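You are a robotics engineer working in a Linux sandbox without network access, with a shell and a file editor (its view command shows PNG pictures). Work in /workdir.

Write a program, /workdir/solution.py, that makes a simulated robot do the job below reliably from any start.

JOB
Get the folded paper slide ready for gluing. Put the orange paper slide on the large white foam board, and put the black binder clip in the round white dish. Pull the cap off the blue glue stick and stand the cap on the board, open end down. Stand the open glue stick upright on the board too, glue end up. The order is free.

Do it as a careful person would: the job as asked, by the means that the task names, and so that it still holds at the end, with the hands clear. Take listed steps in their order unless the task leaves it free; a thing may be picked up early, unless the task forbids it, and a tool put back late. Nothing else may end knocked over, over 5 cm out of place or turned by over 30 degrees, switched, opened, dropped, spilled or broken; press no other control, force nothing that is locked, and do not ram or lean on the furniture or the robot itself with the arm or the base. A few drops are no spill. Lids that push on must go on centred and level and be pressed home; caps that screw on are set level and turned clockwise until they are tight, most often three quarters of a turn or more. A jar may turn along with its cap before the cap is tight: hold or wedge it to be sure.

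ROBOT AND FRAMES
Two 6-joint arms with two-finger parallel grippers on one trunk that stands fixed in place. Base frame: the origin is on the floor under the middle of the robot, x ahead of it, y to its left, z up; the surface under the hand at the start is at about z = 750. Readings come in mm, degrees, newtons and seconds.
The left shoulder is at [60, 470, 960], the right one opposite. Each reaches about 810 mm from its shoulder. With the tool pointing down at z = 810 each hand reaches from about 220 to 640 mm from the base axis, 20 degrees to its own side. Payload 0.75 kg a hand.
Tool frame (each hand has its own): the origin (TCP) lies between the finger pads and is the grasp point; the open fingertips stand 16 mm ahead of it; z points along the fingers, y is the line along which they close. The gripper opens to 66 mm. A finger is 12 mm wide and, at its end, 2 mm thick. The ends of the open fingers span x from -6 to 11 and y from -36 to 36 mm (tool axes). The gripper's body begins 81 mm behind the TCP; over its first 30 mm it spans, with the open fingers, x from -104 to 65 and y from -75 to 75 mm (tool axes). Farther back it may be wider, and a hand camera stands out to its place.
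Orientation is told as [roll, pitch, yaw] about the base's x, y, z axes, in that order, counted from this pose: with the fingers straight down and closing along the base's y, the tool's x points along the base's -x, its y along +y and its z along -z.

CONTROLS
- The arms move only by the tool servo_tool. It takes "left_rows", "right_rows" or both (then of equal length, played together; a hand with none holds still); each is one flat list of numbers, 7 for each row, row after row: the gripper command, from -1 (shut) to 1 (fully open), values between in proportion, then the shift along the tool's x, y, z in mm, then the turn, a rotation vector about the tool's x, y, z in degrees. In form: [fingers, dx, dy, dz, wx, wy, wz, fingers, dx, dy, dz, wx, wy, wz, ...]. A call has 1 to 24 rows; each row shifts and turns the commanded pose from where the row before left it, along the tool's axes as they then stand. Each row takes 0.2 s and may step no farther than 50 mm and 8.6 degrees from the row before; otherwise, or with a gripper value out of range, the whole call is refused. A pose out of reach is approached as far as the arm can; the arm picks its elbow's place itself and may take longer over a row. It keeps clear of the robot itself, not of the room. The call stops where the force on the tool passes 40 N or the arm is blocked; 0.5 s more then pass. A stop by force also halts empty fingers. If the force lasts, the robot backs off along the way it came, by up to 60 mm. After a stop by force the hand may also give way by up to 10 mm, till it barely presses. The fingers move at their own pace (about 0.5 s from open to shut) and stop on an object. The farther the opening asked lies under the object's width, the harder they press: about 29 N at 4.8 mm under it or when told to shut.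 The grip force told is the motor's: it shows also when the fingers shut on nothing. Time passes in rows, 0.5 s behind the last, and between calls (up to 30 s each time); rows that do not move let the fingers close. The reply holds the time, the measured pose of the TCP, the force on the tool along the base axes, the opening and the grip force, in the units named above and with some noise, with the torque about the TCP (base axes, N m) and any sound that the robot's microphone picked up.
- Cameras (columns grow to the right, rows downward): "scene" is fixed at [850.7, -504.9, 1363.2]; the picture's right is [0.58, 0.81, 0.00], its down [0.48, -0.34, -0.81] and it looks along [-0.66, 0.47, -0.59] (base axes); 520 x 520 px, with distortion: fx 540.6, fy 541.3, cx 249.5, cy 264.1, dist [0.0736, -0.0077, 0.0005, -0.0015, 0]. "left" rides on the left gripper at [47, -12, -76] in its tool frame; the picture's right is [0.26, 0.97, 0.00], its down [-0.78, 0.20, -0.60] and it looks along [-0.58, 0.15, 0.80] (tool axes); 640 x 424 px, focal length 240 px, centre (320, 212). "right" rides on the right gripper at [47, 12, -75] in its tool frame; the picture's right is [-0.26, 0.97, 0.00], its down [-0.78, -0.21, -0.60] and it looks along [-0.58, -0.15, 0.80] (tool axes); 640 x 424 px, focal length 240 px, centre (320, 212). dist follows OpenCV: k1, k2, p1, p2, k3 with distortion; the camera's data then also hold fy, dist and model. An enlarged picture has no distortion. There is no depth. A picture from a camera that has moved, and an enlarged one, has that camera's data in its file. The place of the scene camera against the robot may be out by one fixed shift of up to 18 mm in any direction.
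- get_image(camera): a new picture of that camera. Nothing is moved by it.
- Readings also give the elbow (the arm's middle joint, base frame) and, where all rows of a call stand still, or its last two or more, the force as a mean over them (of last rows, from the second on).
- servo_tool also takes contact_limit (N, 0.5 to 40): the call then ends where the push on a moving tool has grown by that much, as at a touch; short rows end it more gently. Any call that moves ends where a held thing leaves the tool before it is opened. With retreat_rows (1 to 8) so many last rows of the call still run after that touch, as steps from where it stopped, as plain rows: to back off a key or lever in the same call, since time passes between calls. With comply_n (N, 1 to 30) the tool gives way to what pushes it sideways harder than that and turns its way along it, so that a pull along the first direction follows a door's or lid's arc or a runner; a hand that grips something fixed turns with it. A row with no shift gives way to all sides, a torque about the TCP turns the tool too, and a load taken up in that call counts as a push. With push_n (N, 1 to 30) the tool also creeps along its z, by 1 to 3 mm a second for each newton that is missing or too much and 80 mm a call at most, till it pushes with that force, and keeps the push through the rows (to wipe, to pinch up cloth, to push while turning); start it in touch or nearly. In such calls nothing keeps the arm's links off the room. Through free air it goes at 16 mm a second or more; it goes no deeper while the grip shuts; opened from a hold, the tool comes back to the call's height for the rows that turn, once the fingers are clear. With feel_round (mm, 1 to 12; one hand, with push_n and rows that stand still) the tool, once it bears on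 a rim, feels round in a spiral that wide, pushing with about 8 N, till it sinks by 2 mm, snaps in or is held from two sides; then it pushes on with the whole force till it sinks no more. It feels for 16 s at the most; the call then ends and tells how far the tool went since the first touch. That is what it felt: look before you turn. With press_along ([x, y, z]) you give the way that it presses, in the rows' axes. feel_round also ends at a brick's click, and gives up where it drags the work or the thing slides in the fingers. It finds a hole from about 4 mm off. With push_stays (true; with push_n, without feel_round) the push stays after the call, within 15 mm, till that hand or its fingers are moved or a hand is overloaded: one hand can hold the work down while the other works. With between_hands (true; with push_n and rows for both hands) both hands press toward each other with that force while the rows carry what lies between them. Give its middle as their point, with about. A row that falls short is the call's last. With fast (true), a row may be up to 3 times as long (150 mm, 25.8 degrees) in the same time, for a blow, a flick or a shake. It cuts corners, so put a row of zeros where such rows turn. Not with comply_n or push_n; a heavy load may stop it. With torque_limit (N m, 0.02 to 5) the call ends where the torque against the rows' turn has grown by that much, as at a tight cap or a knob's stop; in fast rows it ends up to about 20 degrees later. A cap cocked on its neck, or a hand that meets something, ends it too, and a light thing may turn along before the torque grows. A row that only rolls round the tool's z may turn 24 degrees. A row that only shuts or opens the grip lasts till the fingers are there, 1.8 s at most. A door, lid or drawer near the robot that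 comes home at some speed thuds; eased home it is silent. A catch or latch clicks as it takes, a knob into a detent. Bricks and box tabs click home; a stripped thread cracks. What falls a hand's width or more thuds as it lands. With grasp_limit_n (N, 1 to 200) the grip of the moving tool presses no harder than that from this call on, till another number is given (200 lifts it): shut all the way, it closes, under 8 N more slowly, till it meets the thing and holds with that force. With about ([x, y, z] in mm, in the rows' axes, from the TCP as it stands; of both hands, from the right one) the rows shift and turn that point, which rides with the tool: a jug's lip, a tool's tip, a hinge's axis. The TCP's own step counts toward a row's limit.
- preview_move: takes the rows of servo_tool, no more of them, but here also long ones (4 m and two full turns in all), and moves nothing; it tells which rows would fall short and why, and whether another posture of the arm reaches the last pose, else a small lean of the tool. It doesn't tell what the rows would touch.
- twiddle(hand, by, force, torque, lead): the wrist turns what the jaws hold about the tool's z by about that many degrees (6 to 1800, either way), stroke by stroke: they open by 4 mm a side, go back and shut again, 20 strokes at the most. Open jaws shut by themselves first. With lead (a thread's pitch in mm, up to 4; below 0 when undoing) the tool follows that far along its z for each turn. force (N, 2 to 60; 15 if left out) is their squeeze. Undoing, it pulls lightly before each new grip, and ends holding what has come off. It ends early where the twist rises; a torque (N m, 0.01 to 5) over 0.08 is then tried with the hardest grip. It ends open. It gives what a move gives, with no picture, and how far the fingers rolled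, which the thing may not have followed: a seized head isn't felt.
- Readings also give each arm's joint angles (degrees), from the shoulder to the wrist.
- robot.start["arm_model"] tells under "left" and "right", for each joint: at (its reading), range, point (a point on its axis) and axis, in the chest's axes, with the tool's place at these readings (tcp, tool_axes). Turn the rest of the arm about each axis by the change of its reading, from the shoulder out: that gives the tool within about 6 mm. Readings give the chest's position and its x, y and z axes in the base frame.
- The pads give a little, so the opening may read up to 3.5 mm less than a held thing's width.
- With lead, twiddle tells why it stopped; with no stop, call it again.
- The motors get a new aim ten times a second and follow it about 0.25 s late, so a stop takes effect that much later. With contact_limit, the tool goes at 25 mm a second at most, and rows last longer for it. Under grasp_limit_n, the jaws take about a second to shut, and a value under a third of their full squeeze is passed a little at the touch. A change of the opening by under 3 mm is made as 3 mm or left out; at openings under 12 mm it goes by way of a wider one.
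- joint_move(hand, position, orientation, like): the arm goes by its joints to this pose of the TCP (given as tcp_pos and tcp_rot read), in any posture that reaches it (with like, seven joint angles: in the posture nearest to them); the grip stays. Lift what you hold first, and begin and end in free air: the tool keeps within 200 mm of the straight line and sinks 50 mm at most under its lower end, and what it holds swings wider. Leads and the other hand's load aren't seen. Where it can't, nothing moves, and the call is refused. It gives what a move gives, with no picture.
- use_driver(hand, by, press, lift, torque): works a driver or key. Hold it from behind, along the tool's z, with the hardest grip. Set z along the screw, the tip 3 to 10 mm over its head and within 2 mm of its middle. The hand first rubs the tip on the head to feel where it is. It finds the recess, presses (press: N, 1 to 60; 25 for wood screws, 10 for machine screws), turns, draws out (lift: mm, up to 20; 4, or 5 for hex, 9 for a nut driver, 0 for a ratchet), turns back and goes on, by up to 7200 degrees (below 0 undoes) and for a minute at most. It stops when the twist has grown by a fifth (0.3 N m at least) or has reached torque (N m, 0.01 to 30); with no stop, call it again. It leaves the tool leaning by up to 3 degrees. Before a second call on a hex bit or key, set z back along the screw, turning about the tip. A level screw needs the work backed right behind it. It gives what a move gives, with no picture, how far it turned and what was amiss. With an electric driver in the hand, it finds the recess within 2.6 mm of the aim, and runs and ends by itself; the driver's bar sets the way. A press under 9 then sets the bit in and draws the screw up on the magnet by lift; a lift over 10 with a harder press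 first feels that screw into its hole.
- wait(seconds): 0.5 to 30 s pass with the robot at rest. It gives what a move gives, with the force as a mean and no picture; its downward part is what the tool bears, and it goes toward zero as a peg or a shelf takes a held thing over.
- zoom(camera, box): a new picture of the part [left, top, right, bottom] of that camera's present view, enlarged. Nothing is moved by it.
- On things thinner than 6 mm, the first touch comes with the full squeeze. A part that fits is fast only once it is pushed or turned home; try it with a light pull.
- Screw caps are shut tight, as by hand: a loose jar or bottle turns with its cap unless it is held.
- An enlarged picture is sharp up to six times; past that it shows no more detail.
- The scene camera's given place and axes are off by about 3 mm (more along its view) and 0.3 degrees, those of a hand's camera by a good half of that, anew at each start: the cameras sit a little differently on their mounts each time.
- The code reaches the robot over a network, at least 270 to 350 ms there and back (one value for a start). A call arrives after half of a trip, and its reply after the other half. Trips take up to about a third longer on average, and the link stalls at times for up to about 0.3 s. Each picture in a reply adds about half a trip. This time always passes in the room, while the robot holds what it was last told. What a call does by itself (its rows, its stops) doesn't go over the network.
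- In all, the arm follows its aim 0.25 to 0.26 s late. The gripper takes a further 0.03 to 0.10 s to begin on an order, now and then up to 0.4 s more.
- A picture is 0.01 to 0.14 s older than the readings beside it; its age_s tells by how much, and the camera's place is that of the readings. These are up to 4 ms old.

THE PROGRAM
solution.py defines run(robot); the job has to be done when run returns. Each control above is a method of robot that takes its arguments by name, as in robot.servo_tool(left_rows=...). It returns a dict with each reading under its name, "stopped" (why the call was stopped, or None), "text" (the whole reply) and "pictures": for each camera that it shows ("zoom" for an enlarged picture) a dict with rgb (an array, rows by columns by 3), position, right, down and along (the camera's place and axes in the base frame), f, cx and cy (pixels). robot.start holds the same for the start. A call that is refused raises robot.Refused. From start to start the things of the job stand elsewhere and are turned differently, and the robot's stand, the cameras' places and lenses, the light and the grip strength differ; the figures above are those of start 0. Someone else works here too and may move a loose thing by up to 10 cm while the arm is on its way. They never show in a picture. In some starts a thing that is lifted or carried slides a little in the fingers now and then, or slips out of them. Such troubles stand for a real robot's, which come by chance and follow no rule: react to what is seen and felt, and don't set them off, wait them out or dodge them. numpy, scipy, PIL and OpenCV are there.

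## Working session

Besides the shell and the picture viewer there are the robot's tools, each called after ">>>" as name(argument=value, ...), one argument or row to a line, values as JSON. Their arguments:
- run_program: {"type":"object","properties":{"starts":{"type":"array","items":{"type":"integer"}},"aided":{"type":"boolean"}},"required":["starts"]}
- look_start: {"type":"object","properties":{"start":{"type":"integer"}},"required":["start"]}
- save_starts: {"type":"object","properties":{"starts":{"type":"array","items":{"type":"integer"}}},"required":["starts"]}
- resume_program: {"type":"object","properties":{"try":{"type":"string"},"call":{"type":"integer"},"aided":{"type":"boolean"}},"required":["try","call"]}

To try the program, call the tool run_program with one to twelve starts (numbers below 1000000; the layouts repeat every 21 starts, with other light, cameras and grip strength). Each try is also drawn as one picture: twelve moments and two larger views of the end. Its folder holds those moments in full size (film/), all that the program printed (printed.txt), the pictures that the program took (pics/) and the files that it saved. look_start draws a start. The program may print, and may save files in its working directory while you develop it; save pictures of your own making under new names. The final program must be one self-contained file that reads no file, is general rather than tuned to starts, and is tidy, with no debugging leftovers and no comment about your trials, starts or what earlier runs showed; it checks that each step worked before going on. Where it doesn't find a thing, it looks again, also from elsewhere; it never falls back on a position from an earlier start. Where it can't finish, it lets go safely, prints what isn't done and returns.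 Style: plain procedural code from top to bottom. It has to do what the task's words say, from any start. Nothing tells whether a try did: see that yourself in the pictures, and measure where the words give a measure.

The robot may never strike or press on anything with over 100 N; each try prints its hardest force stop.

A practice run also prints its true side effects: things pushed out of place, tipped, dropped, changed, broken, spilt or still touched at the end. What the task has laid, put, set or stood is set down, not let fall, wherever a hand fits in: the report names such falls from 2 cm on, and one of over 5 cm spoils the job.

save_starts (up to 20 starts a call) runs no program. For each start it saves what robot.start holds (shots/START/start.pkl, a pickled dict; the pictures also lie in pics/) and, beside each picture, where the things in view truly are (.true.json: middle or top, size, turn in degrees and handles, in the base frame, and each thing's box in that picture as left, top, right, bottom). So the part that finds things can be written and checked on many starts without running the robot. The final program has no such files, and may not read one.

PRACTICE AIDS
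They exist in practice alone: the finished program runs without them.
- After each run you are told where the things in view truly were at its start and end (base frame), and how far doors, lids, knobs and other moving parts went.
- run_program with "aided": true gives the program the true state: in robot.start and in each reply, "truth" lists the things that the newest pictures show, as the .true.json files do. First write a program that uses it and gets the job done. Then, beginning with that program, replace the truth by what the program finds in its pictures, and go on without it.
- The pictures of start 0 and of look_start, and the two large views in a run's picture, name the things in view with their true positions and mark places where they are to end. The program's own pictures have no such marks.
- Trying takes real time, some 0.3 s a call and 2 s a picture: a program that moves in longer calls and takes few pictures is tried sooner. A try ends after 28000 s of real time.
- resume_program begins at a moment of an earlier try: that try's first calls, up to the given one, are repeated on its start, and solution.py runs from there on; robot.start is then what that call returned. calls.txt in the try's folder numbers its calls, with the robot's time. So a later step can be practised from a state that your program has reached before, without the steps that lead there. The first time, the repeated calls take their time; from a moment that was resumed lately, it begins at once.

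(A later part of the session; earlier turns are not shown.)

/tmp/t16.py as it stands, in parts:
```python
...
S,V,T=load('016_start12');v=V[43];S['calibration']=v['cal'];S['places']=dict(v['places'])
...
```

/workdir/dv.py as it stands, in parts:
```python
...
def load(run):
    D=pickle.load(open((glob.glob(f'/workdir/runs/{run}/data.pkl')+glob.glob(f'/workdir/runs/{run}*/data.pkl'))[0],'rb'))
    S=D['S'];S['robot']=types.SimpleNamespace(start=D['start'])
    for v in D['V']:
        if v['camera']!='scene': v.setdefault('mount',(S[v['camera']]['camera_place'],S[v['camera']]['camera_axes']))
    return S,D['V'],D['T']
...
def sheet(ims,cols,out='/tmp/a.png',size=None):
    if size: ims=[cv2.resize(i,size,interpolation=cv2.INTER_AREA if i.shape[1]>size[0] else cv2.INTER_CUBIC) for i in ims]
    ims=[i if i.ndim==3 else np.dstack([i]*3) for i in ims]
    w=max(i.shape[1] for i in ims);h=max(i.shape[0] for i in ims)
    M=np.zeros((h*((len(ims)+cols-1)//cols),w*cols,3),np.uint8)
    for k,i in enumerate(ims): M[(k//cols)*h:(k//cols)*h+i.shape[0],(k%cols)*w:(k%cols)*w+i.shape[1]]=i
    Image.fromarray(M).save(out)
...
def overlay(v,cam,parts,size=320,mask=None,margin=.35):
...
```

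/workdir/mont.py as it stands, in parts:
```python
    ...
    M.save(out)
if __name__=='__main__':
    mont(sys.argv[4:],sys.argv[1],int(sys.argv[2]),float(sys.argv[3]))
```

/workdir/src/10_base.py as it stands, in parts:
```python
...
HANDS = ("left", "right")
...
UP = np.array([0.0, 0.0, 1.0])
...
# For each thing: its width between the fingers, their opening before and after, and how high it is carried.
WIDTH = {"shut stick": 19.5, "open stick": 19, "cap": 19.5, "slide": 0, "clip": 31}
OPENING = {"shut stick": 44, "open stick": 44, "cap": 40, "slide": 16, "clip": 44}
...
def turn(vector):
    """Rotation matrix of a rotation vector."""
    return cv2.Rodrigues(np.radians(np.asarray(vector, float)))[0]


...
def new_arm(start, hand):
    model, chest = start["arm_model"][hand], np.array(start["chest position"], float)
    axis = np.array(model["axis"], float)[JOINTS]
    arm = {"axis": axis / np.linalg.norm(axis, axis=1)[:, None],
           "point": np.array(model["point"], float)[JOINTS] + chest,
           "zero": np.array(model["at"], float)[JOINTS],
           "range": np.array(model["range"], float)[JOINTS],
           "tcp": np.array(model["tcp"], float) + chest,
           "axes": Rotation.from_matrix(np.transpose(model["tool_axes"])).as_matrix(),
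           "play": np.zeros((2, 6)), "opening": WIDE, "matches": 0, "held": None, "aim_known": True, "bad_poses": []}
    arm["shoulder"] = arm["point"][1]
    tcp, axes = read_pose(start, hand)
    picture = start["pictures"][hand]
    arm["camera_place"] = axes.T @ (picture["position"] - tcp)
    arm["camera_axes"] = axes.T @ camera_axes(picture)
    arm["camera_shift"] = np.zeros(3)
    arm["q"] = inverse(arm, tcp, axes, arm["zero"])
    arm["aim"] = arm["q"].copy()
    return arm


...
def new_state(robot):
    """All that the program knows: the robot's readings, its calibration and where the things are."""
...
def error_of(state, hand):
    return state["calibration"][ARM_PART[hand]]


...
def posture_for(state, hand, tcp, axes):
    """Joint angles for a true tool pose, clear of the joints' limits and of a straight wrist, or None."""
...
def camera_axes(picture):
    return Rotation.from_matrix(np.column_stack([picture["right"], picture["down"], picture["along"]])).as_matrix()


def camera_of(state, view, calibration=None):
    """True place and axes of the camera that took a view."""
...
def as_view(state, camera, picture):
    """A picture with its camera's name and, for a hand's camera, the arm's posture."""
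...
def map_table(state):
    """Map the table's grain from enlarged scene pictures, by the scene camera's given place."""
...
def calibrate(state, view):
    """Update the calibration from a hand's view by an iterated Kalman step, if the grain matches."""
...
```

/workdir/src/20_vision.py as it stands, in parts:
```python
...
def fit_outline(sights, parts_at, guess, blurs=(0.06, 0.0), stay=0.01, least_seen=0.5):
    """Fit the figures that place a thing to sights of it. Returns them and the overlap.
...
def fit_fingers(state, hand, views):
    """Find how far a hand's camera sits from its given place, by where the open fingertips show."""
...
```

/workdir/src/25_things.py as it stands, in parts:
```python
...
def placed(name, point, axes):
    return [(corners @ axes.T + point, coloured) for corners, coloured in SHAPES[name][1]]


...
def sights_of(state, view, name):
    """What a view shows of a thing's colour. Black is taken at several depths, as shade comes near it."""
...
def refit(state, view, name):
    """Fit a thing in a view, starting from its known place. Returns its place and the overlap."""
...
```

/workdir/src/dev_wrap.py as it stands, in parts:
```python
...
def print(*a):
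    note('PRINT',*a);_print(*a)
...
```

View /tmp/a.png

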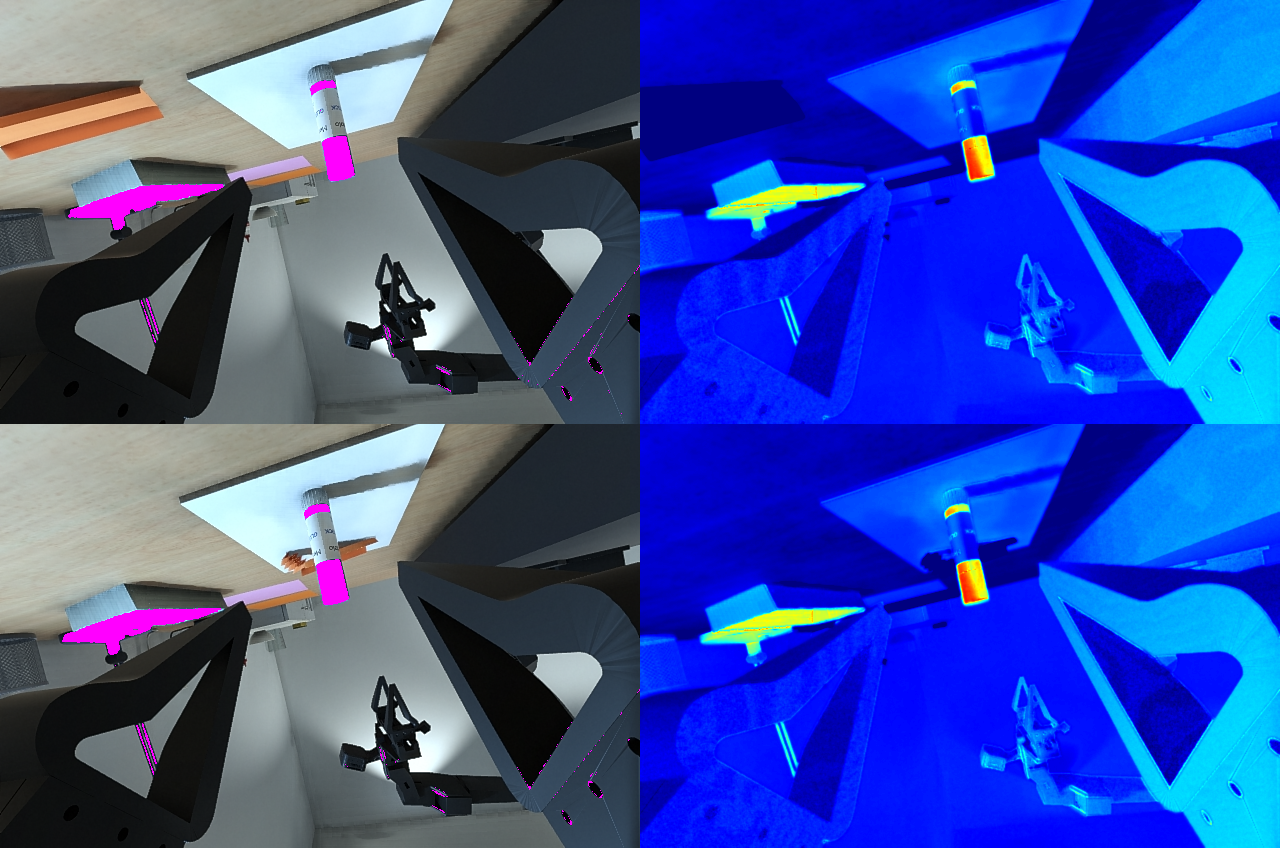

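>>> save_starts(
  starts=[3201],
)

```text
shots/3201: start.pkl, pics/000_scene.true.json, pics/000_right.true.json, pics/000_left.true.json
```

```bash
cd /workdir && cat runs/024_start3201/pics/081_right.json; echo; cat runs/024_start3201/pics/001_zoom.json; echo; cat dv.py | head -50
```

```text
{"position": [312.8, -19.3, 854.0], "right": [-0.9587, 0.1782, 0.2218], "down": [0.2105, -0.0802, 0.9743], "along": [0.1915, 0.9807, 0.0394], "f": 240.0, "cx": 320.0, "cy": 212.0, "age_s": 0.053}
{"position": [836.2, -418.3, 1408.1], "right": [0.5442, 0.839, 0.0], "down": [0.5089, -0.3301, -0.795], "along": [-0.667, 0.4326, -0.6066], "f": 1744.6, "cx": 682.6, "cy": 87.1, "age_s": 0.059}
import glob,pickle,types,time,sys
from PIL import Image
for f in sorted(glob.glob('/workdir/src/[0-9]*.py')): exec(compile(open(f).read(),f,'exec'))
np.set_printoptions(precision=2,suppress=True,linewidth=220)
def load(run):
    D=pickle.load(open((glob.glob(f'/workdir/runs/{run}/data.pkl')+glob.glob(f'/workdir/runs/{run}*/data.pkl'))[0],'rb'))
    S=D['S'];S['robot']=types.SimpleNamespace(start=D['start'])
    for v in D['V']:
        if v['camera']!='scene': v.setdefault('mount',(S[v['camera']]['camera_place'],S[v['camera']]['camera_axes']))
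    return S,D['V'],D['T']
def reset(S):
    S['calibration']=np.zeros(38);S['covariance']=np.diag(CALIBRATION_SPREAD**2)
def sheet(ims,cols,out='/tmp/a.png',size=None):
    if size: ims=[cv2.resize(i,size,interpolation=cv2.INTER_AREA if i.shape[1]>size[0] else cv2.INTER_CUBIC) for i in ims]
    ims=[i if i.ndim==3 else np.dstack([i]*3) for i in ims]
    w=max(i.shape[1] for i in ims);h=max(i.shape[0] for i in ims)
    M=np.zeros((h*((len(ims)+cols-1)//cols),w*cols,3),np.uint8)
    for k,i in enumerate(ims): M[(k//cols)*h:(k//cols)*h+i.shape[0],(k%cols)*w:(k%cols)*w+i.shape[1]]=i
    Image.fromarray(M).save(out)
import json
def shot(k):
    st=pickle.load(open(f'/workdir/shots/{k}/start.pkl','rb'));T={}
    for c in('scene','left','right'):
        for t in json.load(open(f'/workdir/shots/{k}/pics/000_{c}.true.json'))['things']: T.setdefault(t['name'],{}).update(t)
    S=new_state(types.SimpleNamespace(start=st))
    return S,as_view(S,'scene',st['pictures']['scene']),T
RUNS=['007_start1','007_start3','007_start9','007_start13','007_start14','007_start16']
def overlay(v,cam,parts,size=320,mask=None,margin=.35):
    px=project(v,cam,np.vstack([p for p,c in parts]));lo,hi=px.min(0),px.max(0);c=(lo+hi)/2;k=size/((hi-lo).max()*(1+margin))
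    M=np.array([[k,0,size/2-k*c[0]],[0,k,size/2-k*c[1]]])
    im=cv2.warpAffine(v['rgb'],M,(size,size),flags=cv2.INTER_CUBIC)
    if mask is not None:
        m=cv2.warpAffine(mask.astype(np.uint8)*255,M,(size,size),flags=cv2.INTER_LINEAR)>127
        im[cv2.morphologyEx(m.astype(np.uint8),cv2.MORPH_GRADIENT,np.ones((2,2)))>0]=(255,255,0)
    for p,col in parts: cv2.polylines(im,[np.int32((hull_of(v,cam,p)@M[:,:2].T+M[:,2])*8)],True,(255,0,0) if col else (0,255,0),1,cv2.LINE_AA,3)
    return im
```

```bash
cd /workdir && cat > replay.py <<'E'
import sys,glob,json,pickle,types,re
from PIL import Image
exec(open('/workdir/dv.py').read())
def note(*a): pass
def pic(f):
    d=json.load(open(f[:-4]+'.json'));d={k:np.array(v,float) if isinstance(v,list) else v for k,v in d.items()}
    d['rgb']=np.array(Image.open(f).convert('RGB'));return d
def replay(run,k):
    st=pickle.load(open(f'/workdir/shots/{k}/start.pkl','rb'))
    F=sorted(glob.glob(f'/workdir/runs/{run}_start{k}/pics/*.png'))
    Z=iter([f for f in F if 'zoom' in f])
    R=types.SimpleNamespace(start=st,zoom=lambda **a:{'pictures':{'zoom':pic(next(Z))}})
    S=new_state(R);map_table(S)
    return S,st,[f for f in F if 'zoom' not in f and '/000_' not in f]
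def hview(S,f):
    h='left' if 'left' in f else 'right';p=pic(f);arm=S[h]
    axes=camera_axes(p)@arm['camera_axes'].T;tcp=p['position']-axes@arm['camera_place']
    q=posture_for(dict(S,calibration=np.zeros(38)),h,tcp,axes)
    if q is not None: arm['q']=q
    return as_view(S,h,p)
if __name__=='__main__':
    S,st,F=replay('024',3201)
    for h in HANDS:
        vs=[as_view(S,h,st['pictures'][h])];vs.append(hview(S,[f for f in F if h in f][0]));fit_fingers(S,h,vs)
        for v in vs: calibrate(S,v);print(h,S[h]['matches'],S[h]['camera_shift'])
    for f in F[2:]:
        n=int(f.split('/')[-1][:3])
        if 'scene' in f or n>266: continue
        v=hview(S,f);h=v['camera'];m=S[h]['matches'];calibrate(S,v)
        s=''
        if n in(74,81,97,106,255,262,265):
            S['places']={'board':(np.array([320,250,750.]),np.eye(3)),'shut stick':(np.array([323,170,755.]),np.eye(3))}
            pl,o=refit(S,v,'shut stick');s=f'{pl[0]} {o:.2f}'
        if h=='right' or s: print(n,h,S[h]['matches']>m,error_of(S,h)[:6],s)
E
python3 replay.py
```

```text
left 1 [-0.13  2.61  2.55]
left 2 [-0.13  2.61  2.55]
right 1 [0.54 0.11 0.97]
right 2 [0.54 0.11 0.97]
74 left True [ 1.09  0.36 -0.61 -3.5   1.41  1.22] [318.46 170.85 755.  ] 0.87
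81 right False [ 0.42  0.12 -0.24 -0.84  1.22 -0.2 ] [314.63 185.75 755.  ] 0.82
97 left True [ 1.08  0.37 -0.61 -3.5   1.4   1.19] [318.66 170.86 755.  ] 0.88
106 right False [ 0.41  0.12 -0.24 -0.84  1.22 -0.2 ] [314.92 185.71 755.  ] 0.82
157 right True [ 0.34  0.12 -0.39 -0.75  1.27 -0.23] 
159 right True [ 0.35  0.14 -0.39 -0.76  1.28 -0.22] 
198 right True [ 0.35  0.15 -0.39 -0.76  1.29 -0.21] 
200 right True [ 0.36  0.16 -0.39 -0.76  1.29 -0.2 ] 
202 right True [ 0.21  0.24 -0.21 -0.7   1.1  -0.38] 
210 right True [ 0.29  0.31 -0.17 -0.76  1.1  -0.29] 
213 right True [ 0.29  0.31 -0.15 -0.77  1.14 -0.28] 
223 right True [ 0.3   0.29 -0.14 -0.78  1.16 -0.27] 
225 right True [ 0.3   0.18  0.02 -0.8   1.05 -0.26] 
228 right True [ 0.3   0.17 -0.01 -0.81  0.99 -0.25] 
231 right True [ 0.3   0.17 -0.01 -0.81  0.99 -0.25] 
241 right True [ 0.3   0.25 -0.19 -0.79  0.96 -0.29] 
243 right True [ 0.3   0.26 -0.19 -0.79  0.96 -0.29] 
255 left True [ 1.15  0.43 -0.61 -3.48  1.42  1.25] [318.27 170.06 755.  ] 0.88
262 right False [ 0.3   0.28 -0.21 -0.79  0.96 -0.29] [317.91 177.55 755.  ] 0.89
265 right False [ 0.3   0.28 -0.21 -0.79  0.96 -0.29] [317.96 176.14 755.  ] 0.81
```

```bash
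cd /workdir && for d in runs/020_* runs/022_*; do echo $d; grep -B3 -A7 "right 110.00 shut stick" $d/log.txt | grep -v unmatched | grep "shut stick\|gripped" | cut -d' ' -f3- | cut -c1-75 | awk '{printf "   %s\n",$0}' | grep -v "^   ('" ; done 2>/dev/null | head -150
```

```text
runs/020_start1001
   both shut stick [321.1 168.2 755. ] y0 up1.0 0.85
   right 110.00 shut stick [321.5 168.1 755. ] y0 up1.0 0.93
   right 45.00 shut stick [321.5 168.5 755. ] y0 up1.0 0.94
   gripped 18.80 [-0.21  0.86 -0.06]
   left 110.00 shut stick [321.5 169.2 755. ] y0 up1.0 0.92
   left 45.00 shut stick [321.5 169.2 755. ] y0 up1.0 0.94
   gripped 19.80 [ 0.6 -1.7 -0.1]
runs/020_start132
   both shut stick [327.6 170.7 755. ] y0 up1.0 0.83
   right 110.00 shut stick [327.7 171.  755. ] y0 up1.0 0.93
   right 45.00 shut stick [327.5 171.6 755. ] y0 up1.0 0.95
   gripped 18.80 [-0.5   0.61 -0.03]
   left 110.00 shut stick [328.7 169.1 755. ] y0 up1.0 0.91
   left 45.00 shut stick [328.3 168.1 755. ] y0 up1.0 0.87
   gripped 19.20 [-1.1 -0.3 -0.3]
runs/020_start243
   both shut stick [380.6 -80.4 750. ] y0 up1.0 0.81
   plan shut stick right [379.7 -83.8 832.8] [ 0.18  0.68 -0.71] goals_for
   right 110.00 shut stick [380.6 -79.9 750. ] y0 up1.0 0.82
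   right 45.00 shut stick [380.3 -80.2 750. ] y0 up1.0 0.88
   gripped 19.40 [0.6 1.4 2.2]
   carry shut stick [320.7  69.1 750. ] y0 up1.0 [-0.06  0.7  -0.71]
   held shut stick [ 0.94  0.   -0.29] [0.   0.66 0.  ] 0.92
   held shut stick [-0.06  0.    0.73] [ 0.   -0.43  0.  ] 0.91
   held shut stick [-0.01  0.    0.04] [-0.   -0.03  0.  ] 0.91
   both shut stick [321.5  69.6 755. ] y0 up1.0 0.84
   right 110.00 shut stick [322.1  69.  755. ] y0 up1.0 0.92
   right 45.00 shut stick [322.2  70.7 755. ] y0 up1.0 0.96
   gripped 18.70 [-0.2  -0.22 -0.24]
   left 110.00 shut stick [322.8  70.2 755. ] y0 up1.0 0.93
   left 45.00 shut stick [322.6  70.3 755. ] y0 up1.0 0.95
   gripped 19.40 [-0.25 -0.78 -0.69]
runs/020_start351
   both shut stick [324.8 115.4 755. ] y0 up1.0 0.84
   right 110.00 shut stick [324.6 112.3 755. ] y0 up1.0 0.89
   right 45.00 shut stick [323.4 111.4 755. ] y0 up1.0 0.85
   gripped 19.00 [-0.1  0.5  1. ]
   left 110.00 shut stick [326.7 114.2 755. ] y0 up1.0 0.91
   left 45.00 shut stick [326.6 113.4 755. ] y0 up1.0 0.90
   gripped 20.00 [ 1.5 -1.4  0.4]
runs/020_start457
   both shut stick [382.7 -77.5 750. ] y0 up1.0 0.84
   plan shut stick right [381.8 -81.  832.8] [ 0.18  0.68 -0.71] goals_for
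   right 110.00 shut stick [382.5 -77.1 750. ] y0 up1.0 0.86
   right 45.00 shut stick [382.5 -77.2 750. ] y0 up1.0 0.89
   gripped 19.50 [-0.52 -0.49  0.82]
   carry shut stick [321.   71.8 750. ] y0 up1.0 [-0.06  0.7  -0.71]
   held shut stick [5.7 0.  5.2] [-0.    0.25 -0.  ] 0.91
   held shut stick [-0.2  0.   2.1] [ 0.  -1.1  0. ] 0.93
   held shut stick [0.01 0.   0.11] [-0.   -0.05  0.  ] 0.94
   both shut stick [320.1  70.7 755. ] y0 up1.0 0.84
   right 110.00 shut stick [320.6  69.3 755. ] y0 up1.0 0.91
   right 45.00 shut stick [320.4  69.8 755. ] y0 up1.0 0.92
   gripped 18.80 [0.26 1.   0.27]
   left 110.00 shut stick [320.5  72.1 755. ] y0 up1.0 0.92
   left 45.00 shut stick [320.1  72.1 755. ] y0 up1.0 0.94
   gripped 19.50 [-0.1 -1.  -0.2]
runs/020_start563
   both shut stick [364.9 114.7 755. ] y0 up1.0 0.85
   right 110.00 shut stick [365.  112.7 755. ] y0 up1.0 0.84
   right 45.00 shut stick [365.1 112.7 755. ] y0 up1.0 0.84
   gripped 18.90 [-0.8  1.   3.2]
   left 110.00 shut stick [367.  112.4 755. ] y0 up1.0 0.92
   left 45.00 shut stick [367.  111.7 755. ] y0 up1.0 0.87
   gripped 19.80 [ 0.38 -0.16 -0.93]
runs/020_start669
   both shut stick [322.8 117.9 755. ] y0 up1.0 0.89
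   right 110.00 shut stick [322.9 117.9 755. ] y0 up1.0 0.92
   right 45.00 shut stick [322.6 118.6 755. ] y0 up1.0 0.94
   gripped 18.50 [0.16 0.49 0.72]
   left 110.00 shut stick [325.5 115.9 755. ] y0 up1.0 0.88
   left 45.00 shut stick [325.1 114.6 755. ] y0 up1.0 0.82
   gripped 19.50 [-2.5 -0.1  0.1]
runs/020_start775
   both shut stick [384.9 -76.4 750. ] y0 up1.0 0.87
   plan shut stick right [384.  -79.8 832.8] [ 0.18  0.68 -0.71] goals_for
   right 110.00 shut stick [384.4 -76.2 750. ] y0 up1.0 0.88
   right 45.00 shut stick [384.3 -76.2 750. ] y0 up1.0 0.91
   gripped 19.50 [ 0.16 -0.18 -0.18]
   carry shut stick [324.4  70.7 750. ] y0 up1.0 [ 0.18  0.68 -0.71]
   held shut stick [ 0.42  0.   -0.15] [0.   0.31 0.  ] 0.91
   held shut stick [0.01 0.   0.5 ] [ 0.   -0.27  0.  ] 0.94
   held shut stick [-0.06  0.    0.08] [ 0.   -0.07 -0.  ] 0.93
   both shut stick [325.6  67.8 755. ] y0 up1.0 0.83
   right 110.00 shut stick [325.2  65.9 755. ] y0 up1.0 0.90
   right 45.00 shut stick [325.2  66.  755. ] y0 up1.0 0.88
   gripped 18.70 [0.72 0.12 0.29]
   left 110.00 shut stick [328.8  65.9 755. ] y0 up1.0 0.89
   left 45.00 shut stick [328.8  65.1 755. ] y0 up1.0 0.86
   gripped 19.50 [-0.12  0.26 -0.46]
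runs/022_start2046
   both shut stick [313.8 173.7 755. ] y0 up1.0 0.87
   right 110.00 shut stick [314.  177.1 755. ] y0 up1.0 0.86
   right 45.00 shut stick [313.7 176.7 755. ] y0 up1.0 0.86
   gripped 18.00 [-0.13 -0.03 -0.06]
   left 110.00 shut stick [314.7 174.8 755. ] y0 up1.0 0.93
   left 45.00 shut stick [314.7 175.2 755. ] y0 up1.0 0.94
   gripped 19.70 [ 0.2 -1.1  0. ]
runs/022_start2068
   both shut stick [316.2 118.9 755. ] y0 up1.0 0.82
   right 110.00 shut stick [316.  117.7 755. ] y0 up1.0 0.91
   right 45.00 shut stick [315.7 117.5 755. ] y0 up1.0 0.91
   gripped 18.90 [ 0.86  0.94 -0.77]
   left 110.00 shut stick [318.4 120.1 755. ] y0 up1.0 0.92
   left 45.00 shut stick [318.  120.5 755. ] y0 up1.0 0.93
   gripped 19.70 [ 0.38 -0.78 -0.77]
runs/022_start2090
   both shut stick [313.6 124.3 755. ] y0 up1.0 0.80
   right 110.00 shut stick [314.4 123.3 755. ] y0 up1.0 0.89
   right 45.00 shut stick [314.3 123.9 755. ] y0 up1.0 0.93
   gripped 19.00 [-0.14 -0.91 -0.27]
   left 110.00 shut stick [315.4 122.4 755. ] y0 up1.0 0.91
   left 45.00 shut stick [315.4 121.8 755. ] y0 up1.0 0.89
   gripped 19.40 [-0.6 -1.4 -0.8]
runs/022_start2178
   both shut stick [329.8 112.6 755. ] y0 up1.0 0.86
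   right 110.00 shut stick [329.8 113.4 755. ] y0 up1.0 0.91
   right 45.00 shut stick [328.8 113.8 755. ] y0 up1.0 0.93
   gripped 18.90 [1.2 0.4 0.8]
   left 110.00 shut stick [333.7 112.7 755. ] y0 up1.0 0.94
   left 45.00 shut stick [333.6 112.9 755. ] y0 up1.0 0.95
   gripped 19.80 [-0.26 -0.67  0.26]
runs/022_start2398
   both shut stick [318.9 119.9 755. ] y0 up1.0 0.82
   right 110.00 shut stick [317.7 120.  755. ] y0 up1.0 0.94
   right 45.00 shut stick [317.  118.8 755. ] y0 up1.0 0.91
   gripped 18.90 [0.7 0.3 1. ]
   left 110.00 shut stick [322.6 117.5 755. ] y0 up1.0 0.88
   left 45.00 shut stick [322.3 116.9 755. ] y0 up1.0 0.88
runs/022_start2442
   both shut stick [325.6 169.9 755. ] y0 up1.0 0.88
   right 110.00 shut stick [326.8 170.  755. ] y0 up1.0 0.92
   right 45.00 shut stick [326.8 169.9 755. ] y0 up1.0 0.93
   gripped 19.00 [0.  1.  0.5]
   left 110.00 shut stick [328.  166.2 755. ] y0 up1.0 0.88
   left 45.00 shut stick [328.4 165.4 755. ] y0 up1.0 0.80
   gripped 19.60 [-2.7 -3.5 -0.8]
runs/022_start351
   both shut stick [325.3 114.5 755. ] y0 up1.0 0.84
   right 110.00 shut stick [324.7 111.1 755. ] y0 up1.0 0.87
   right 45.00 shut stick [323.7 110.  755. ] y0 up1.0 0.83
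   gripped 19.00 [0.4 1.1 0.2]
   left 110.00 shut stick [328.  115.8 755. ] y0 up1.0 0.91
   left 45.00 shut stick [327.4 115.9 755. ] y0 up1.0 0.93
   gripped 20.00 [-0.6  0.6 -1.4]
runs/022_start563
   both shut stick [364.  114.8 755. ] y0 up1.0 0.85
   right 110.00 shut stick [364.6 113.4 755. ] y0 up1.0 0.85
   right 45.00 shut stick [364.1 113.2 755. ] y0 up1.0 0.85
```

```bash
cd /workdir && cat > zfree.py <<'E'
exec(open('/workdir/replay.py').read().split("if __name__")[0])
def zfit(S,v,pl,w):
    sight=sights_of(S,v,'shut stick')[0]
    sh,o=fit_outline([sight],lambda g:placed('shut stick',pl[0]+g,pl[1]),np.zeros(3),stay=np.array([.01,.01,w]))
    return pl[0]+sh,o
import os
for d in sorted(glob.glob('runs/02[02]_*')):
    L=open(d+'/log.txt').read().split('\n');S,V,_=load(os.path.basename(d))
    idx=[(int(l.split()[1][1:]),l.split()[2],l.split()[3]) for l in L if re.search(r'(left|right) (110|45).00 shut stick',l)][-4:]
    print(d)
    for i,h,b in idx:
        v=V[i];S['calibration']=v['cal'];S['places']=dict(v['places'])
        pl,o=refit(S,v,'shut stick')
        print('  ',h,b,pl[0][:2],'%.2f'%o,*['| %s %.2f'%zfit(S,v,pl,w) for w in (.01,.3)])
E
python3 zfree.py
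```

```text
runs/020_start1001
   right 110.00 [321.48 168.07] 0.93 | [321.62 169.77 754.26] 0.94 | [321.62 169.86 754.22] 0.94
   right 45.00 [321.52 168.48] 0.94 | [321.57 169.01 754.69] 0.95 | [321.57 169.07 754.69] 0.96
   left 110.00 [321.54 169.19] 0.92 | [321.6  168.   753.91] 0.92 | [321.6  168.04 753.96] 0.92
   left 45.00 [321.5  169.15] 0.94 | [321.58 168.53 754.39] 0.94 | [321.63 168.3  754.22] 0.94
runs/020_start132
   right 110.00 [327.75 170.97] 0.93 | [327.8  171.91 754.58] 0.94 | [327.81 171.96 754.56] 0.94
   right 45.00 [327.5  171.58] 0.95 | [327.53 171.73 755.  ] 0.96 | [327.53 171.75 755.  ] 0.95
   left 110.00 [328.68 169.08] 0.91 | [328.67 169.07 754.96] 0.91 | [328.68 169.09 754.94] 0.91
   left 45.00 [328.26 168.06] 0.87 | [327.92 171.45 758.12] 0.93 | [327.93 171.36 758.02] 0.93
runs/020_start243
   right 110.00 [322.08  68.97] 0.92 | [322.19  70.86 754.19] 0.92 | [322.2   70.99 754.13] 0.92
   right 45.00 [322.21  70.67] 0.96 | [322.21  70.68 754.97] 0.95 | [322.21  70.65 754.99] 0.95
   left 110.00 [322.8   70.18] 0.93 | [322.88  68.93 753.91] 0.94 | [322.88  68.88 753.83] 0.94
   left 45.00 [322.6   70.34] 0.95 | [322.66  69.67 754.46] 0.95 | [322.64  69.76 754.55] 0.95
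runs/020_start351
   right 110.00 [324.6  112.25] 0.89 | [324.83 115.67 753.44] 0.92 | [324.84 115.75 753.4 ] 0.92
   right 45.00 [323.43 111.45] 0.85 | [323.77 114.87 753.31] 0.94 | [323.76 114.66 753.37] 0.95
   left 110.00 [326.67 114.16] 0.91 | [326.52 115.8  756.52] 0.93 | [326.53 115.68 756.41] 0.93
   left 45.00 [326.59 113.39] 0.90 | [326.25 116.02 757.38] 0.93 | [326.24 116.09 757.42] 0.94
runs/020_start457
   right 110.00 [320.63  69.28] 0.91 | [320.76  71.04 754.17] 0.92 | [320.77  71.14 754.12] 0.92
   right 45.00 [320.35  69.81] 0.92 | [320.49  71.12 754.34] 0.96 | [320.5   71.12 754.34] 0.96
   left 110.00 [320.49  72.07] 0.92 | [320.55  70.39 753.48] 0.92 | [320.55  70.5  753.55] 0.92
   left 45.00 [320.07  72.07] 0.94 | [320.12  71.63 754.63] 0.92 | [320.11  71.68 754.65] 0.92
runs/020_start563
   right 110.00 [365.01 112.74] 0.84 | [365.31 118.1  752.52] 0.87 | [365.31 118.12 752.5 ] 0.87
   right 45.00 [365.07 112.74] 0.84 | [365.3  115.86 753.5 ] 0.93 | [365.3  115.95 753.48] 0.92
   left 110.00 [366.96 112.43] 0.92 | [366.8  114.55 756.94] 0.93 | [366.82 114.43 756.84] 0.94
   left 45.00 [367.03 111.69] 0.87 | [366.54 115.94 758.91] 0.94 | [366.55 115.82 758.8 ] 0.94
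runs/020_start669
   right 110.00 [322.89 117.94] 0.92 | [322.97 119.03 754.51] 0.91 | [322.96 118.89 754.56] 0.92
   right 45.00 [322.59 118.59] 0.94 | [322.58 118.38 755.16] 0.94 | [322.58 118.38 755.16] 0.94
   left 110.00 [325.53 115.86] 0.88 | [325.03 120.54 759.24] 0.94 | [325.06 120.3  759.04] 0.94
   left 45.00 [325.09 114.63] 0.82 | [324.46 120.36 760.61] 0.95 | [324.46 120.35 760.64] 0.95
runs/020_start775
   right 110.00 [325.23  65.91] 0.90 | [325.46  69.23 753.52] 0.94 | [325.46  69.26 753.5 ] 0.94
   right 45.00 [325.24  65.98] 0.88 | [325.55  68.97 753.56] 0.96 | [325.53  68.95 753.62] 0.95
   left 110.00 [328.81  65.92] 0.89 | [328.57  68.81 757.53] 0.91 | [328.57  68.69 757.42] 0.91
   left 45.00 [328.81  65.07] 0.86 | [328.26  69.7  758.99] 0.93 | [328.3   69.54 758.92] 0.94
runs/022_start2046
   right 110.00 [314.04 177.12] 0.86 | [314.07 177.15 755.05] 0.86 | [314.05 177.16 755.03] 0.86
   right 45.00 [313.74 176.67] 0.86 | [313.55 174.2  756.27] 0.91 | [313.54 174.06 756.33] 0.91
   left 110.00 [314.69 174.76] 0.93 | [314.68 174.64 754.9 ] 0.93 | [314.68 174.69 754.9 ] 0.93
   left 45.00 [314.73 175.2 ] 0.94 | [314.77 174.86 754.73] 0.93 | [314.77 174.76 754.65] 0.93
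runs/022_start2068
   right 110.00 [316.   117.72] 0.91 | [316.16 120.24 753.86] 0.94 | [316.16 120.3  753.83] 0.94
   right 45.00 [315.75 117.51] 0.91 | [315.9  119.1  754.16] 0.94 | [315.89 119.17 754.16] 0.95
   left 110.00 [318.45 120.06] 0.92 | [318.52 119.17 754.21] 0.92 | [318.53 119.17 754.19] 0.92
   left 45.00 [317.98 120.51] 0.93 | [318.02 120.1  754.61] 0.92 | [318.01 120.32 754.83] 0.93
runs/022_start2090
   right 110.00 [314.37 123.29] 0.89 | [314.57 125.88 753.81] 0.91 | [314.57 125.96 753.78] 0.91
   right 45.00 [314.28 123.95] 0.93 | [314.34 124.66 754.6 ] 0.94 | [314.35 124.7  754.59] 0.94
   left 110.00 [315.41 122.35] 0.91 | [315.39 122.56 755.21] 0.92 | [315.41 122.51 755.14] 0.91
   left 45.00 [315.36 121.84] 0.89 | [315.05 124.66 757.64] 0.93 | [315.06 124.57 757.56] 0.93
runs/022_start2178
   right 110.00 [329.82 113.41] 0.91 | [329.85 113.81 754.82] 0.91 | [329.85 113.89 754.8 ] 0.91
   right 45.00 [328.76 113.75] 0.93 | [328.67 112.41 755.65] 0.95 | [328.69 112.43 755.67] 0.95
   left 110.00 [333.74 112.69] 0.94 | [333.82 111.69 754.1 ] 0.94 | [333.82 111.69 754.11] 0.94
   left 45.00 [333.62 112.95] 0.95 | [333.64 112.72 754.78] 0.96 | [333.65 112.72 754.81] 0.96
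runs/022_start2398
   right 110.00 [317.67 120.04] 0.94 | [317.72 120.95 754.58] 0.94 | [317.72 120.96 754.57] 0.94
   right 45.00 [316.97 118.84] 0.91 | [317.08 120.37 754.17] 0.95 | [317.09 120.4  754.17] 0.95
   left 110.00 [322.61 117.48] 0.88 | [322.37 120.23 757.38] 0.91 | [322.34 120.33 757.49] 0.91
   left 45.00 [322.31 116.86] 0.88 | [321.98 120.   757.81] 0.93 | [321.99 119.91 757.7 ] 0.93
runs/022_start2442
   right 110.00 [326.83 170.02] 0.92 | [326.93 171.21 754.47] 0.92 | [326.92 171.14 754.5 ] 0.92
   right 45.00 [326.76 169.85] 0.93 | [326.87 170.97 754.46] 0.95 | [326.88 171.02 754.45] 0.95
   left 110.00 [327.99 166.25] 0.88 | [327.65 170.57 758.97] 0.93 | [327.66 170.42 758.81] 0.94
   left 45.00 [328.44 165.39] 0.80 | [327.64 172.02 761.39] 0.96 | [327.64 171.94 761.33] 0.95
runs/022_start351
   right 110.00 [324.7  111.12] 0.87 | [325.04 115.57 753.  ] 0.92 | [325.05 115.52 753.02] 0.92
   right 45.00 [323.69 110.  ] 0.83 | [324.02 113.82 753.15] 0.94 | [324.03 113.75 753.15] 0.95
   left 110.00 [328.01 115.76] 0.91 | [328.04 115.46 754.8 ] 0.92 | [328.04 115.33 754.67] 0.91
   left 45.00 [327.37 115.88] 0.93 | [327.38 115.93 755.07] 0.93 | [327.35 116.03 755.13] 0.93
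runs/022_start563
   right 110.00 [364.62 113.36] 0.85 | [364.85 117.85 752.94] 0.87 | [364.86 117.92 752.9 ] 0.87
   right 45.00 [364.09 113.2 ] 0.85 | [364.35 116.12 753.59] 0.93 | [364.33 116.14 753.57] 0.92
   left 110.00 [367.11 115.56] 0.93 | [367.19 114.8  754.29] 0.93 | [367.19 114.67 754.18] 0.93
   left 45.00 [366.93 115.83] 0.93 | [366.92 115.84 755.02] 0.93 | [366.91 115.92 755.1 ] 0.93
```

```bash
cd /workdir && sed -e "s|s=f'{pl\[0\]} {o:.2f}'|s=f'{pl[0]} {o:.2f}';sh,o=fit_outline([sights_of(S,v,'shut stick')[0]],lambda g:placed('shut stick',pl[0]+g,pl[1]),np.zeros(3));s+=f' free {pl[0]+sh} {o:.2f}'|" -e "s|if n in(74,81,97,106,255,262,265)|if n in(74,81,97,106,255,262,265,273,275)|; s|n>266|n>276|" replay.py > /tmp/r2.py && python3 /tmp/r2.py | grep free; for s in 020_start669 020_start563 022_start563 022_start2442 022_start2398 022_start2068; do echo $s; grep -B1 "left \(110\|45\).00 shut stick" runs/$s/log.txt | tail -4; done
```

```text
74 left True [ 1.09  0.36 -0.61 -3.5   1.41  1.22] [318.46 170.85 755.  ] 0.87 free [321.76 171.76 751.18] 0.90
81 right False [ 0.42  0.12 -0.24 -0.84  1.22 -0.2 ] [314.63 185.75 755.  ] 0.82 free [314.26 175.22 759.41] 0.94
97 left True [ 1.08  0.37 -0.61 -3.5   1.4   1.19] [318.66 170.86 755.  ] 0.88 free [322.02 171.78 751.17] 0.90
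106 right False [ 0.41  0.12 -0.24 -0.84  1.22 -0.2 ] [314.92 185.71 755.  ] 0.82 free [314.52 174.83 759.53] 0.92
255 left True [ 1.15  0.43 -0.61 -3.48  1.42  1.25] [318.27 170.06 755.  ] 0.88 free [321.35 170.86 751.4 ] 0.90
262 right False [ 0.3   0.28 -0.21 -0.79  0.96 -0.29] [317.91 177.55 755.  ] 0.89 free [317.63 172.22 757.25] 0.92
265 right False [ 0.3   0.28 -0.21 -0.79  0.96 -0.29] [317.96 176.14 755.  ] 0.81 free [317.53 171.36 757.41] 0.94
273 left True [ 1.15  0.42 -0.6  -3.48  1.42  1.25] [320.46 166.92 755.  ] 0.84 free [319.91 173.14 760.31] 0.91
275 left True [ 1.15  0.42 -0.6  -3.48  1.42  1.25] [320.62 166.69 755.  ] 0.79 free [319.91 173.71 761.74] 0.93
020_start669
--
148 v18 unmatched
148 v18 left 110.00 shut stick [325.5 115.9 755. ] y0 up1.0 0.88
151 v19 left 45.00 shut stick [325.1 114.6 755. ] y0 up1.0 0.82
020_start563
--
141 v17 gripped 18.90 [-0.8  1.   3.2]
147 v18 left 110.00 shut stick [367.  112.4 755. ] y0 up1.0 0.92
150 v19 left 45.00 shut stick [367.  111.7 755. ] y0 up1.0 0.87
022_start563
--
141 v18 gripped 18.80 [-0.11  0.45 -0.71]
146 v19 left 110.00 shut stick [367.1 115.6 755. ] y0 up1.0 0.93
150 v20 left 45.00 shut stick [366.9 115.8 755. ] y0 up1.0 0.93
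022_start2442
--
139 v18 gripped 19.00 [0.  1.  0.5]
145 v19 left 110.00 shut stick [328.  166.2 755. ] y0 up1.0 0.88
148 v20 left 45.00 shut stick [328.4 165.4 755. ] y0 up1.0 0.80
022_start2398
153 v19 unmatched
153 v19 left 110.00 shut stick [322.6 117.5 755. ] y0 up1.0 0.88
157 v20 unmatched
157 v20 left 45.00 shut stick [322.3 116.9 755. ] y0 up1.0 0.88
022_start2068
--
139 v18 gripped 18.90 [ 0.86  0.94 -0.77]
144 v19 left 110.00 shut stick [318.4 120.1 755. ] y0 up1.0 0.92
148 v20 left 45.00 shut stick [318.  120.5 755. ] y0 up1.0 0.93
```

```bash
cd /workdir && cat > /tmp/z2.py <<'E'
exec(open('/workdir/zfree.py').read().split("import os")[0])
ims=[]
for run,ii in(('022_start2442',(19,20)),('020_start669',(18,19)),('022_start2068',(19,20))):
    S,V,_=load(run)
    for i in ii:
        v=V[i];S['calibration']=v['cal'];S['places']=dict(v['places'])
        pl,o=refit(S,v,'shut stick');p2,o2=zfit(S,v,pl,.01);cam=camera_of(S,v)
        m=sights_of(S,v,'shut stick')[0][2]
        ims+=[overlay(v,cam,placed('shut stick',*pl),mask=m,margin=.5),overlay(v,cam,placed('shut stick',p2,pl[1]),mask=m,margin=.5)]
sheet(ims,4)
E
python3 /tmp/z2.py
```

```text
(no output)
```

View /tmp/a.png

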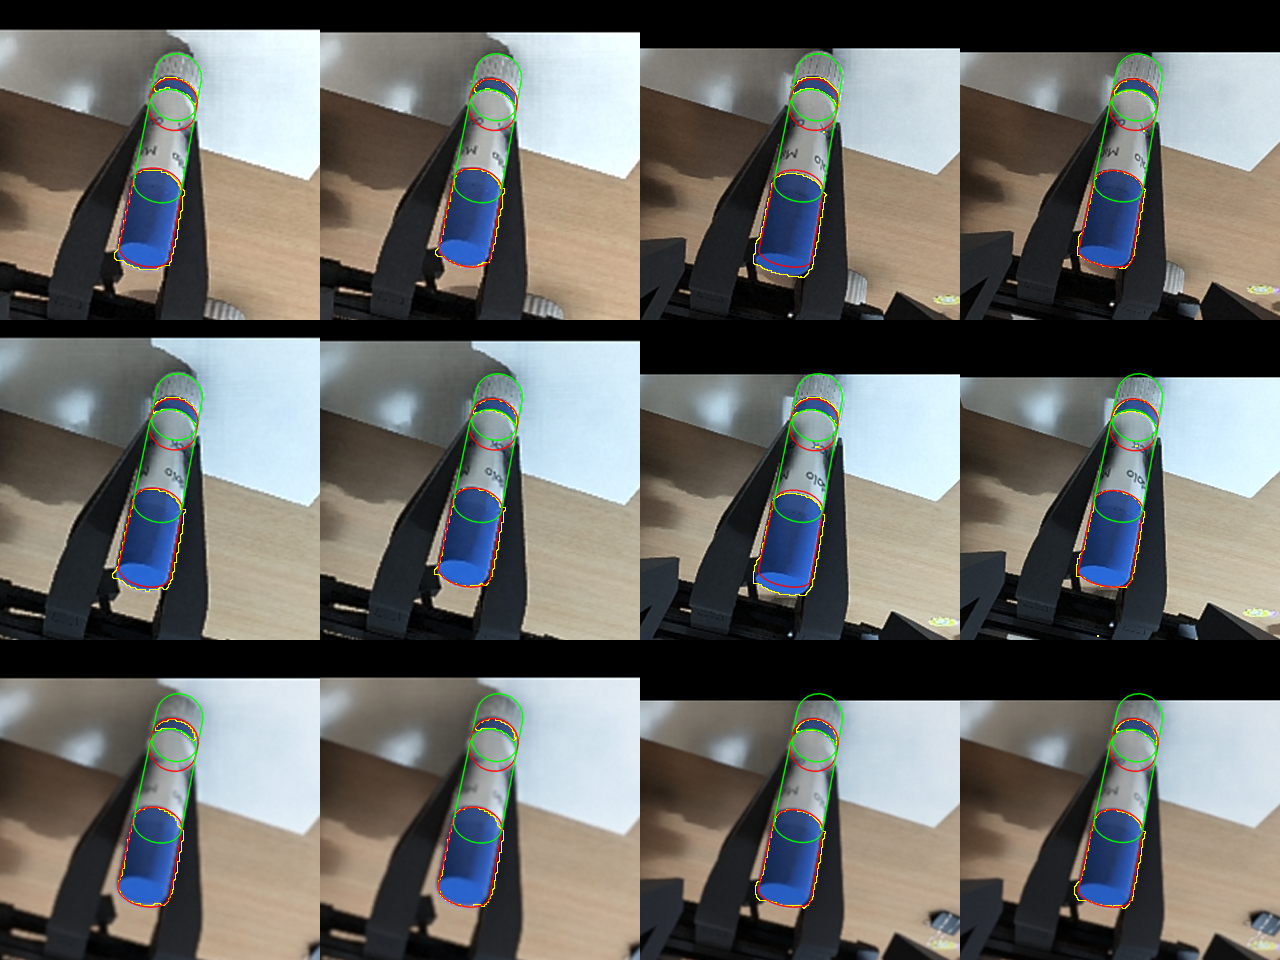

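```bash
cd /workdir && cat > /tmp/z3.py <<'E'
exec(open('/workdir/zfree.py').read().split("import os")[0])
import os
for d in sorted(glob.glob('runs/02[02]_*')):
    L=open(d+'/log.txt').read().split('\n');S,V,_=load(os.path.basename(d))
    idx=[(int(l.split()[1][1:]),l.split()[2],l.split()[3]) for l in L if re.search(r'(left|right) (110|45).00 shut stick',l)][-3:]
    print(d,[l.split('gripped')[1] for l in L if 'gripped' in l][1:3])
    for i,h,b in idx:
        v=V[i];S['calibration']=v['cal'];S['places']=dict(v['places'])
        pl,o=refit(S,v,'shut stick');p2,o2=zfit(S,v,pl,.01)
        def parts(g):
            R=turn([g[3],g[4],0]);return placed('shut stick',p2+g[:3]+33*UP-R@(33*UP),R)
        g,o3=fit_outline([sights_of(S,v,'shut stick')[0]],parts,np.zeros(5),blurs=(0.02,0.0,0.0))
        print('  ',h,b,p2,'%.2f'%o2,'| 5dof',p2+g[:3],g[3:],'%.2f'%o3)
E
python3 /tmp/z3.py
```

```text
runs/020_start1001 [' 18.80 [-0.21  0.86 -0.06]', ' 19.80 [ 0.6 -1.7 -0.1]']
   right 45.00 [321.57 169.01 754.69] 0.95 | 5dof [321.52 168.97 754.65] [-0.66  0.16] 0.95
   left 110.00 [321.6  168.   753.91] 0.92 | 5dof [321.   168.46 754.41] [-0.57  1.1 ] 0.94
   left 45.00 [321.58 168.53 754.39] 0.94 | 5dof [321.33 168.98 754.88] [-1.06  0.33] 0.95
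runs/020_start132 [' 18.80 [-0.5   0.61 -0.03]', ' 19.20 [-1.1 -0.3 -0.3]']
   right 45.00 [327.53 171.73 755.  ] 0.96 | 5dof [327.35 171.64 754.99] [-0.74  0.46] 0.95
   left 110.00 [328.67 169.07 754.96] 0.91 | 5dof [328.18 169.09 754.99] [0.12 0.96] 0.91
   left 45.00 [327.92 171.45 758.12] 0.93 | 5dof [327.6  171.64 758.34] [-0.79  0.59] 0.94
runs/020_start243 [' 18.70 [-0.2  -0.22 -0.24]', ' 19.40 [-0.25 -0.78 -0.69]']
   right 45.00 [322.21  70.68 754.97] 0.95 | 5dof [322.11  70.83 754.82] [-2.12  0.41] 0.97
   left 110.00 [322.88  68.93 753.91] 0.94 | 5dof [322.72  68.5  753.46] [0.59 0.45] 0.95
   left 45.00 [322.66  69.67 754.46] 0.95 | 5dof [322.6   69.91 754.69] [-0.36  0.05] 0.95
runs/020_start351 [' 19.00 [-0.1  0.5  1. ]', ' 20.00 [ 1.5 -1.4  0.4]']
   right 45.00 [323.77 114.87 753.31] 0.94 | 5dof [323.54 114.68 753.27] [-2.41  0.75] 0.95
   left 110.00 [326.52 115.8  756.52] 0.93 | 5dof [326.03 115.53 756.26] [0.26 1.01] 0.93
   left 45.00 [326.25 116.02 757.38] 0.93 | 5dof [326.05 116.59 757.96] [-0.97  0.16] 0.94
runs/020_start457 [' 18.80 [0.26 1.   0.27]', ' 19.50 [-0.1 -1.  -0.2]']
   right 45.00 [320.49  71.12 754.34] 0.96 | 5dof [320.41  71.46 754.11] [-2.08  0.45] 0.96
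   left 110.00 [320.55  70.39 753.48] 0.92 | 5dof [320.04  70.41 753.51] [-0.03  1.03] 0.93
   left 45.00 [320.12  71.63 754.63] 0.92 | 5dof [319.85  71.8  754.79] [-0.46  0.5 ] 0.94
runs/020_start563 [' 18.90 [-0.8  1.   3.2]', ' 19.80 [ 0.38 -0.16 -0.93]']
   right 45.00 [365.3  115.86 753.5 ] 0.93 | 5dof [365.19 115.96 753.26] [-3.79  0.53] 0.94
   left 110.00 [366.8  114.55 756.94] 0.93 | 5dof [366.7  113.89 756.32] [0.62 0.33] 0.93
   left 45.00 [366.54 115.94 758.91] 0.94 | 5dof [366.66 116.12 759.11] [-0.39 -0.32] 0.94
runs/020_start669 [' 18.50 [0.16 0.49 0.72]', ' 19.50 [-2.5 -0.1  0.1]']
   right 45.00 [322.58 118.38 755.16] 0.94 | 5dof [322.41 118.45 754.98] [-2.75  0.63] 0.95
   left 110.00 [325.03 120.54 759.24] 0.94 | 5dof [324.86 120.91 759.63] [-0.55  0.25] 0.94
   left 45.00 [324.46 120.36 760.61] 0.95 | 5dof [324.52 120.83 761.08] [-0.71 -0.33] 0.94
runs/020_start775 [' 18.70 [0.72 0.12 0.29]', ' 19.50 [-0.12  0.26 -0.46]']
   right 45.00 [325.55  68.97 753.56] 0.96 | 5dof [325.51  69.08 753.54] [-0.8   0.21] 0.96
   left 110.00 [328.57  68.81 757.53] 0.91 | 5dof [327.88  68.62 757.41] [-0.1   1.35] 0.93
   left 45.00 [328.26  69.7  758.99] 0.93 | 5dof [328.02  69.98 759.32] [-0.87  0.37] 0.93
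runs/022_start2046 [' 18.00 [-0.13 -0.03 -0.06]', ' 19.70 [ 0.2 -1.1  0. ]']
   right 45.00 [313.55 174.2  756.27] 0.91 | 5dof [313.43 174.11 756.09] [-3.83  0.55] 0.93
   left 110.00 [314.68 174.64 754.9 ] 0.93 | 5dof [314.31 175.07 755.35] [-0.63  0.59] 0.93
   left 45.00 [314.77 174.86 754.73] 0.93 | 5dof [314.74 175.34 755.13] [-0.97 -0.16] 0.94
runs/022_start2068 [' 18.90 [ 0.86  0.94 -0.77]', ' 19.70 [ 0.38 -0.78 -0.77]']
   right 45.00 [315.9  119.1  754.16] 0.94 | 5dof [315.71 119.27 753.98] [-2.19  0.63] 0.94
   left 110.00 [318.52 119.17 754.21] 0.92 | 5dof [318.16 118.81 753.85] [0.21 0.79] 0.92
   left 45.00 [318.02 120.1  754.61] 0.92 | 5dof [317.96 120.43 754.93] [-0.38  0.05] 0.93
runs/022_start2090 [' 19.00 [-0.14 -0.91 -0.27]', ' 19.40 [-0.6 -1.4 -0.8]']
   right 45.00 [314.34 124.66 754.6 ] 0.94 | 5dof [314.2  124.95 754.38] [-2.86  0.6 ] 0.96
   left 110.00 [315.39 122.56 755.21] 0.92 | 5dof [315.18 121.25 753.85] [1.35 0.7 ] 0.92
   left 45.00 [315.05 124.66 757.64] 0.93 | 5dof [314.93 124.62 757.57] [0.21 0.23] 0.94
runs/022_start2178 [' 18.90 [1.2 0.4 0.8]', ' 19.80 [-0.26 -0.67  0.26]']
   right 45.00 [328.67 112.41 755.65] 0.95 | 5dof [328.52 112.56 755.49] [-2.56  0.53] 0.96
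   left 110.00 [333.82 111.69 754.1 ] 0.94 | 5dof [333.49 111.24 753.7 ] [0.33 0.75] 0.95
   left 45.00 [333.64 112.72 754.78] 0.96 | 5dof [333.53 112.95 755.01] [-0.38  0.15] 0.96
runs/022_start2398 [' 18.90 [0.7 0.3 1. ]', ' 19.50 [ 1.  -1.3  1. ]']
   right 45.00 [317.08 120.37 754.17] 0.95 | 5dof [316.97 120.52 754.08] [-0.8   0.35] 0.96
   left 110.00 [322.37 120.23 757.38] 0.91 | 5dof [321.74 120.61 757.8 ] [-0.6   1.11] 0.91
   left 45.00 [321.98 120.   757.81] 0.93 | 5dof [321.8  120.43 758.24] [-1.09  0.17] 0.93
runs/022_start2442 [' 19.00 [0.  1.  0.5]', ' 19.60 [-2.7 -3.5 -0.8]']
   right 45.00 [326.87 170.97 754.46] 0.95 | 5dof [326.72 170.95 754.32] [-2.43  0.54] 0.96
   left 110.00 [327.65 170.57 758.97] 0.93 | 5dof [327.56 170.04 758.44] [0.4  0.26] 0.94
   left 45.00 [327.64 172.02 761.39] 0.96 | 5dof [327.73 172.36 761.71] [-0.62 -0.37] 0.95
runs/022_start351 [' 19.00 [0.4 1.1 0.2]', ' 20.00 [-0.6  0.6 -1.4]']
   right 45.00 [324.02 113.82 753.15] 0.94 | 5dof [323.82 113.91 752.99] [-2.54  0.69] 0.96
   left 110.00 [328.04 115.46 754.8 ] 0.92 | 5dof [327.42 115.47 754.85] [-0.33  1.13] 0.93
   left 45.00 [327.38 115.93 755.07] 0.93 | 5dof [327.02 116.39 755.49] [-0.84  0.53] 0.94
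runs/022_start563 [' 18.80 [-0.11  0.45 -0.71]', ' 19.80 [-0.82 -0.21  0.25]']
   right 45.00 [364.35 116.12 753.59] 0.93 | 5dof [364.16 116.1  753.36] [-4.05  0.7 ] 0.94
   left 110.00 [367.19 114.8  754.29] 0.93 | 5dof [366.77 114.18 753.7 ] [0.48 0.94] 0.93
   left 45.00 [366.92 115.84 755.02] 0.93 | 5dof [366.73 116.16 755.36] [-0.47  0.25] 0.93
```

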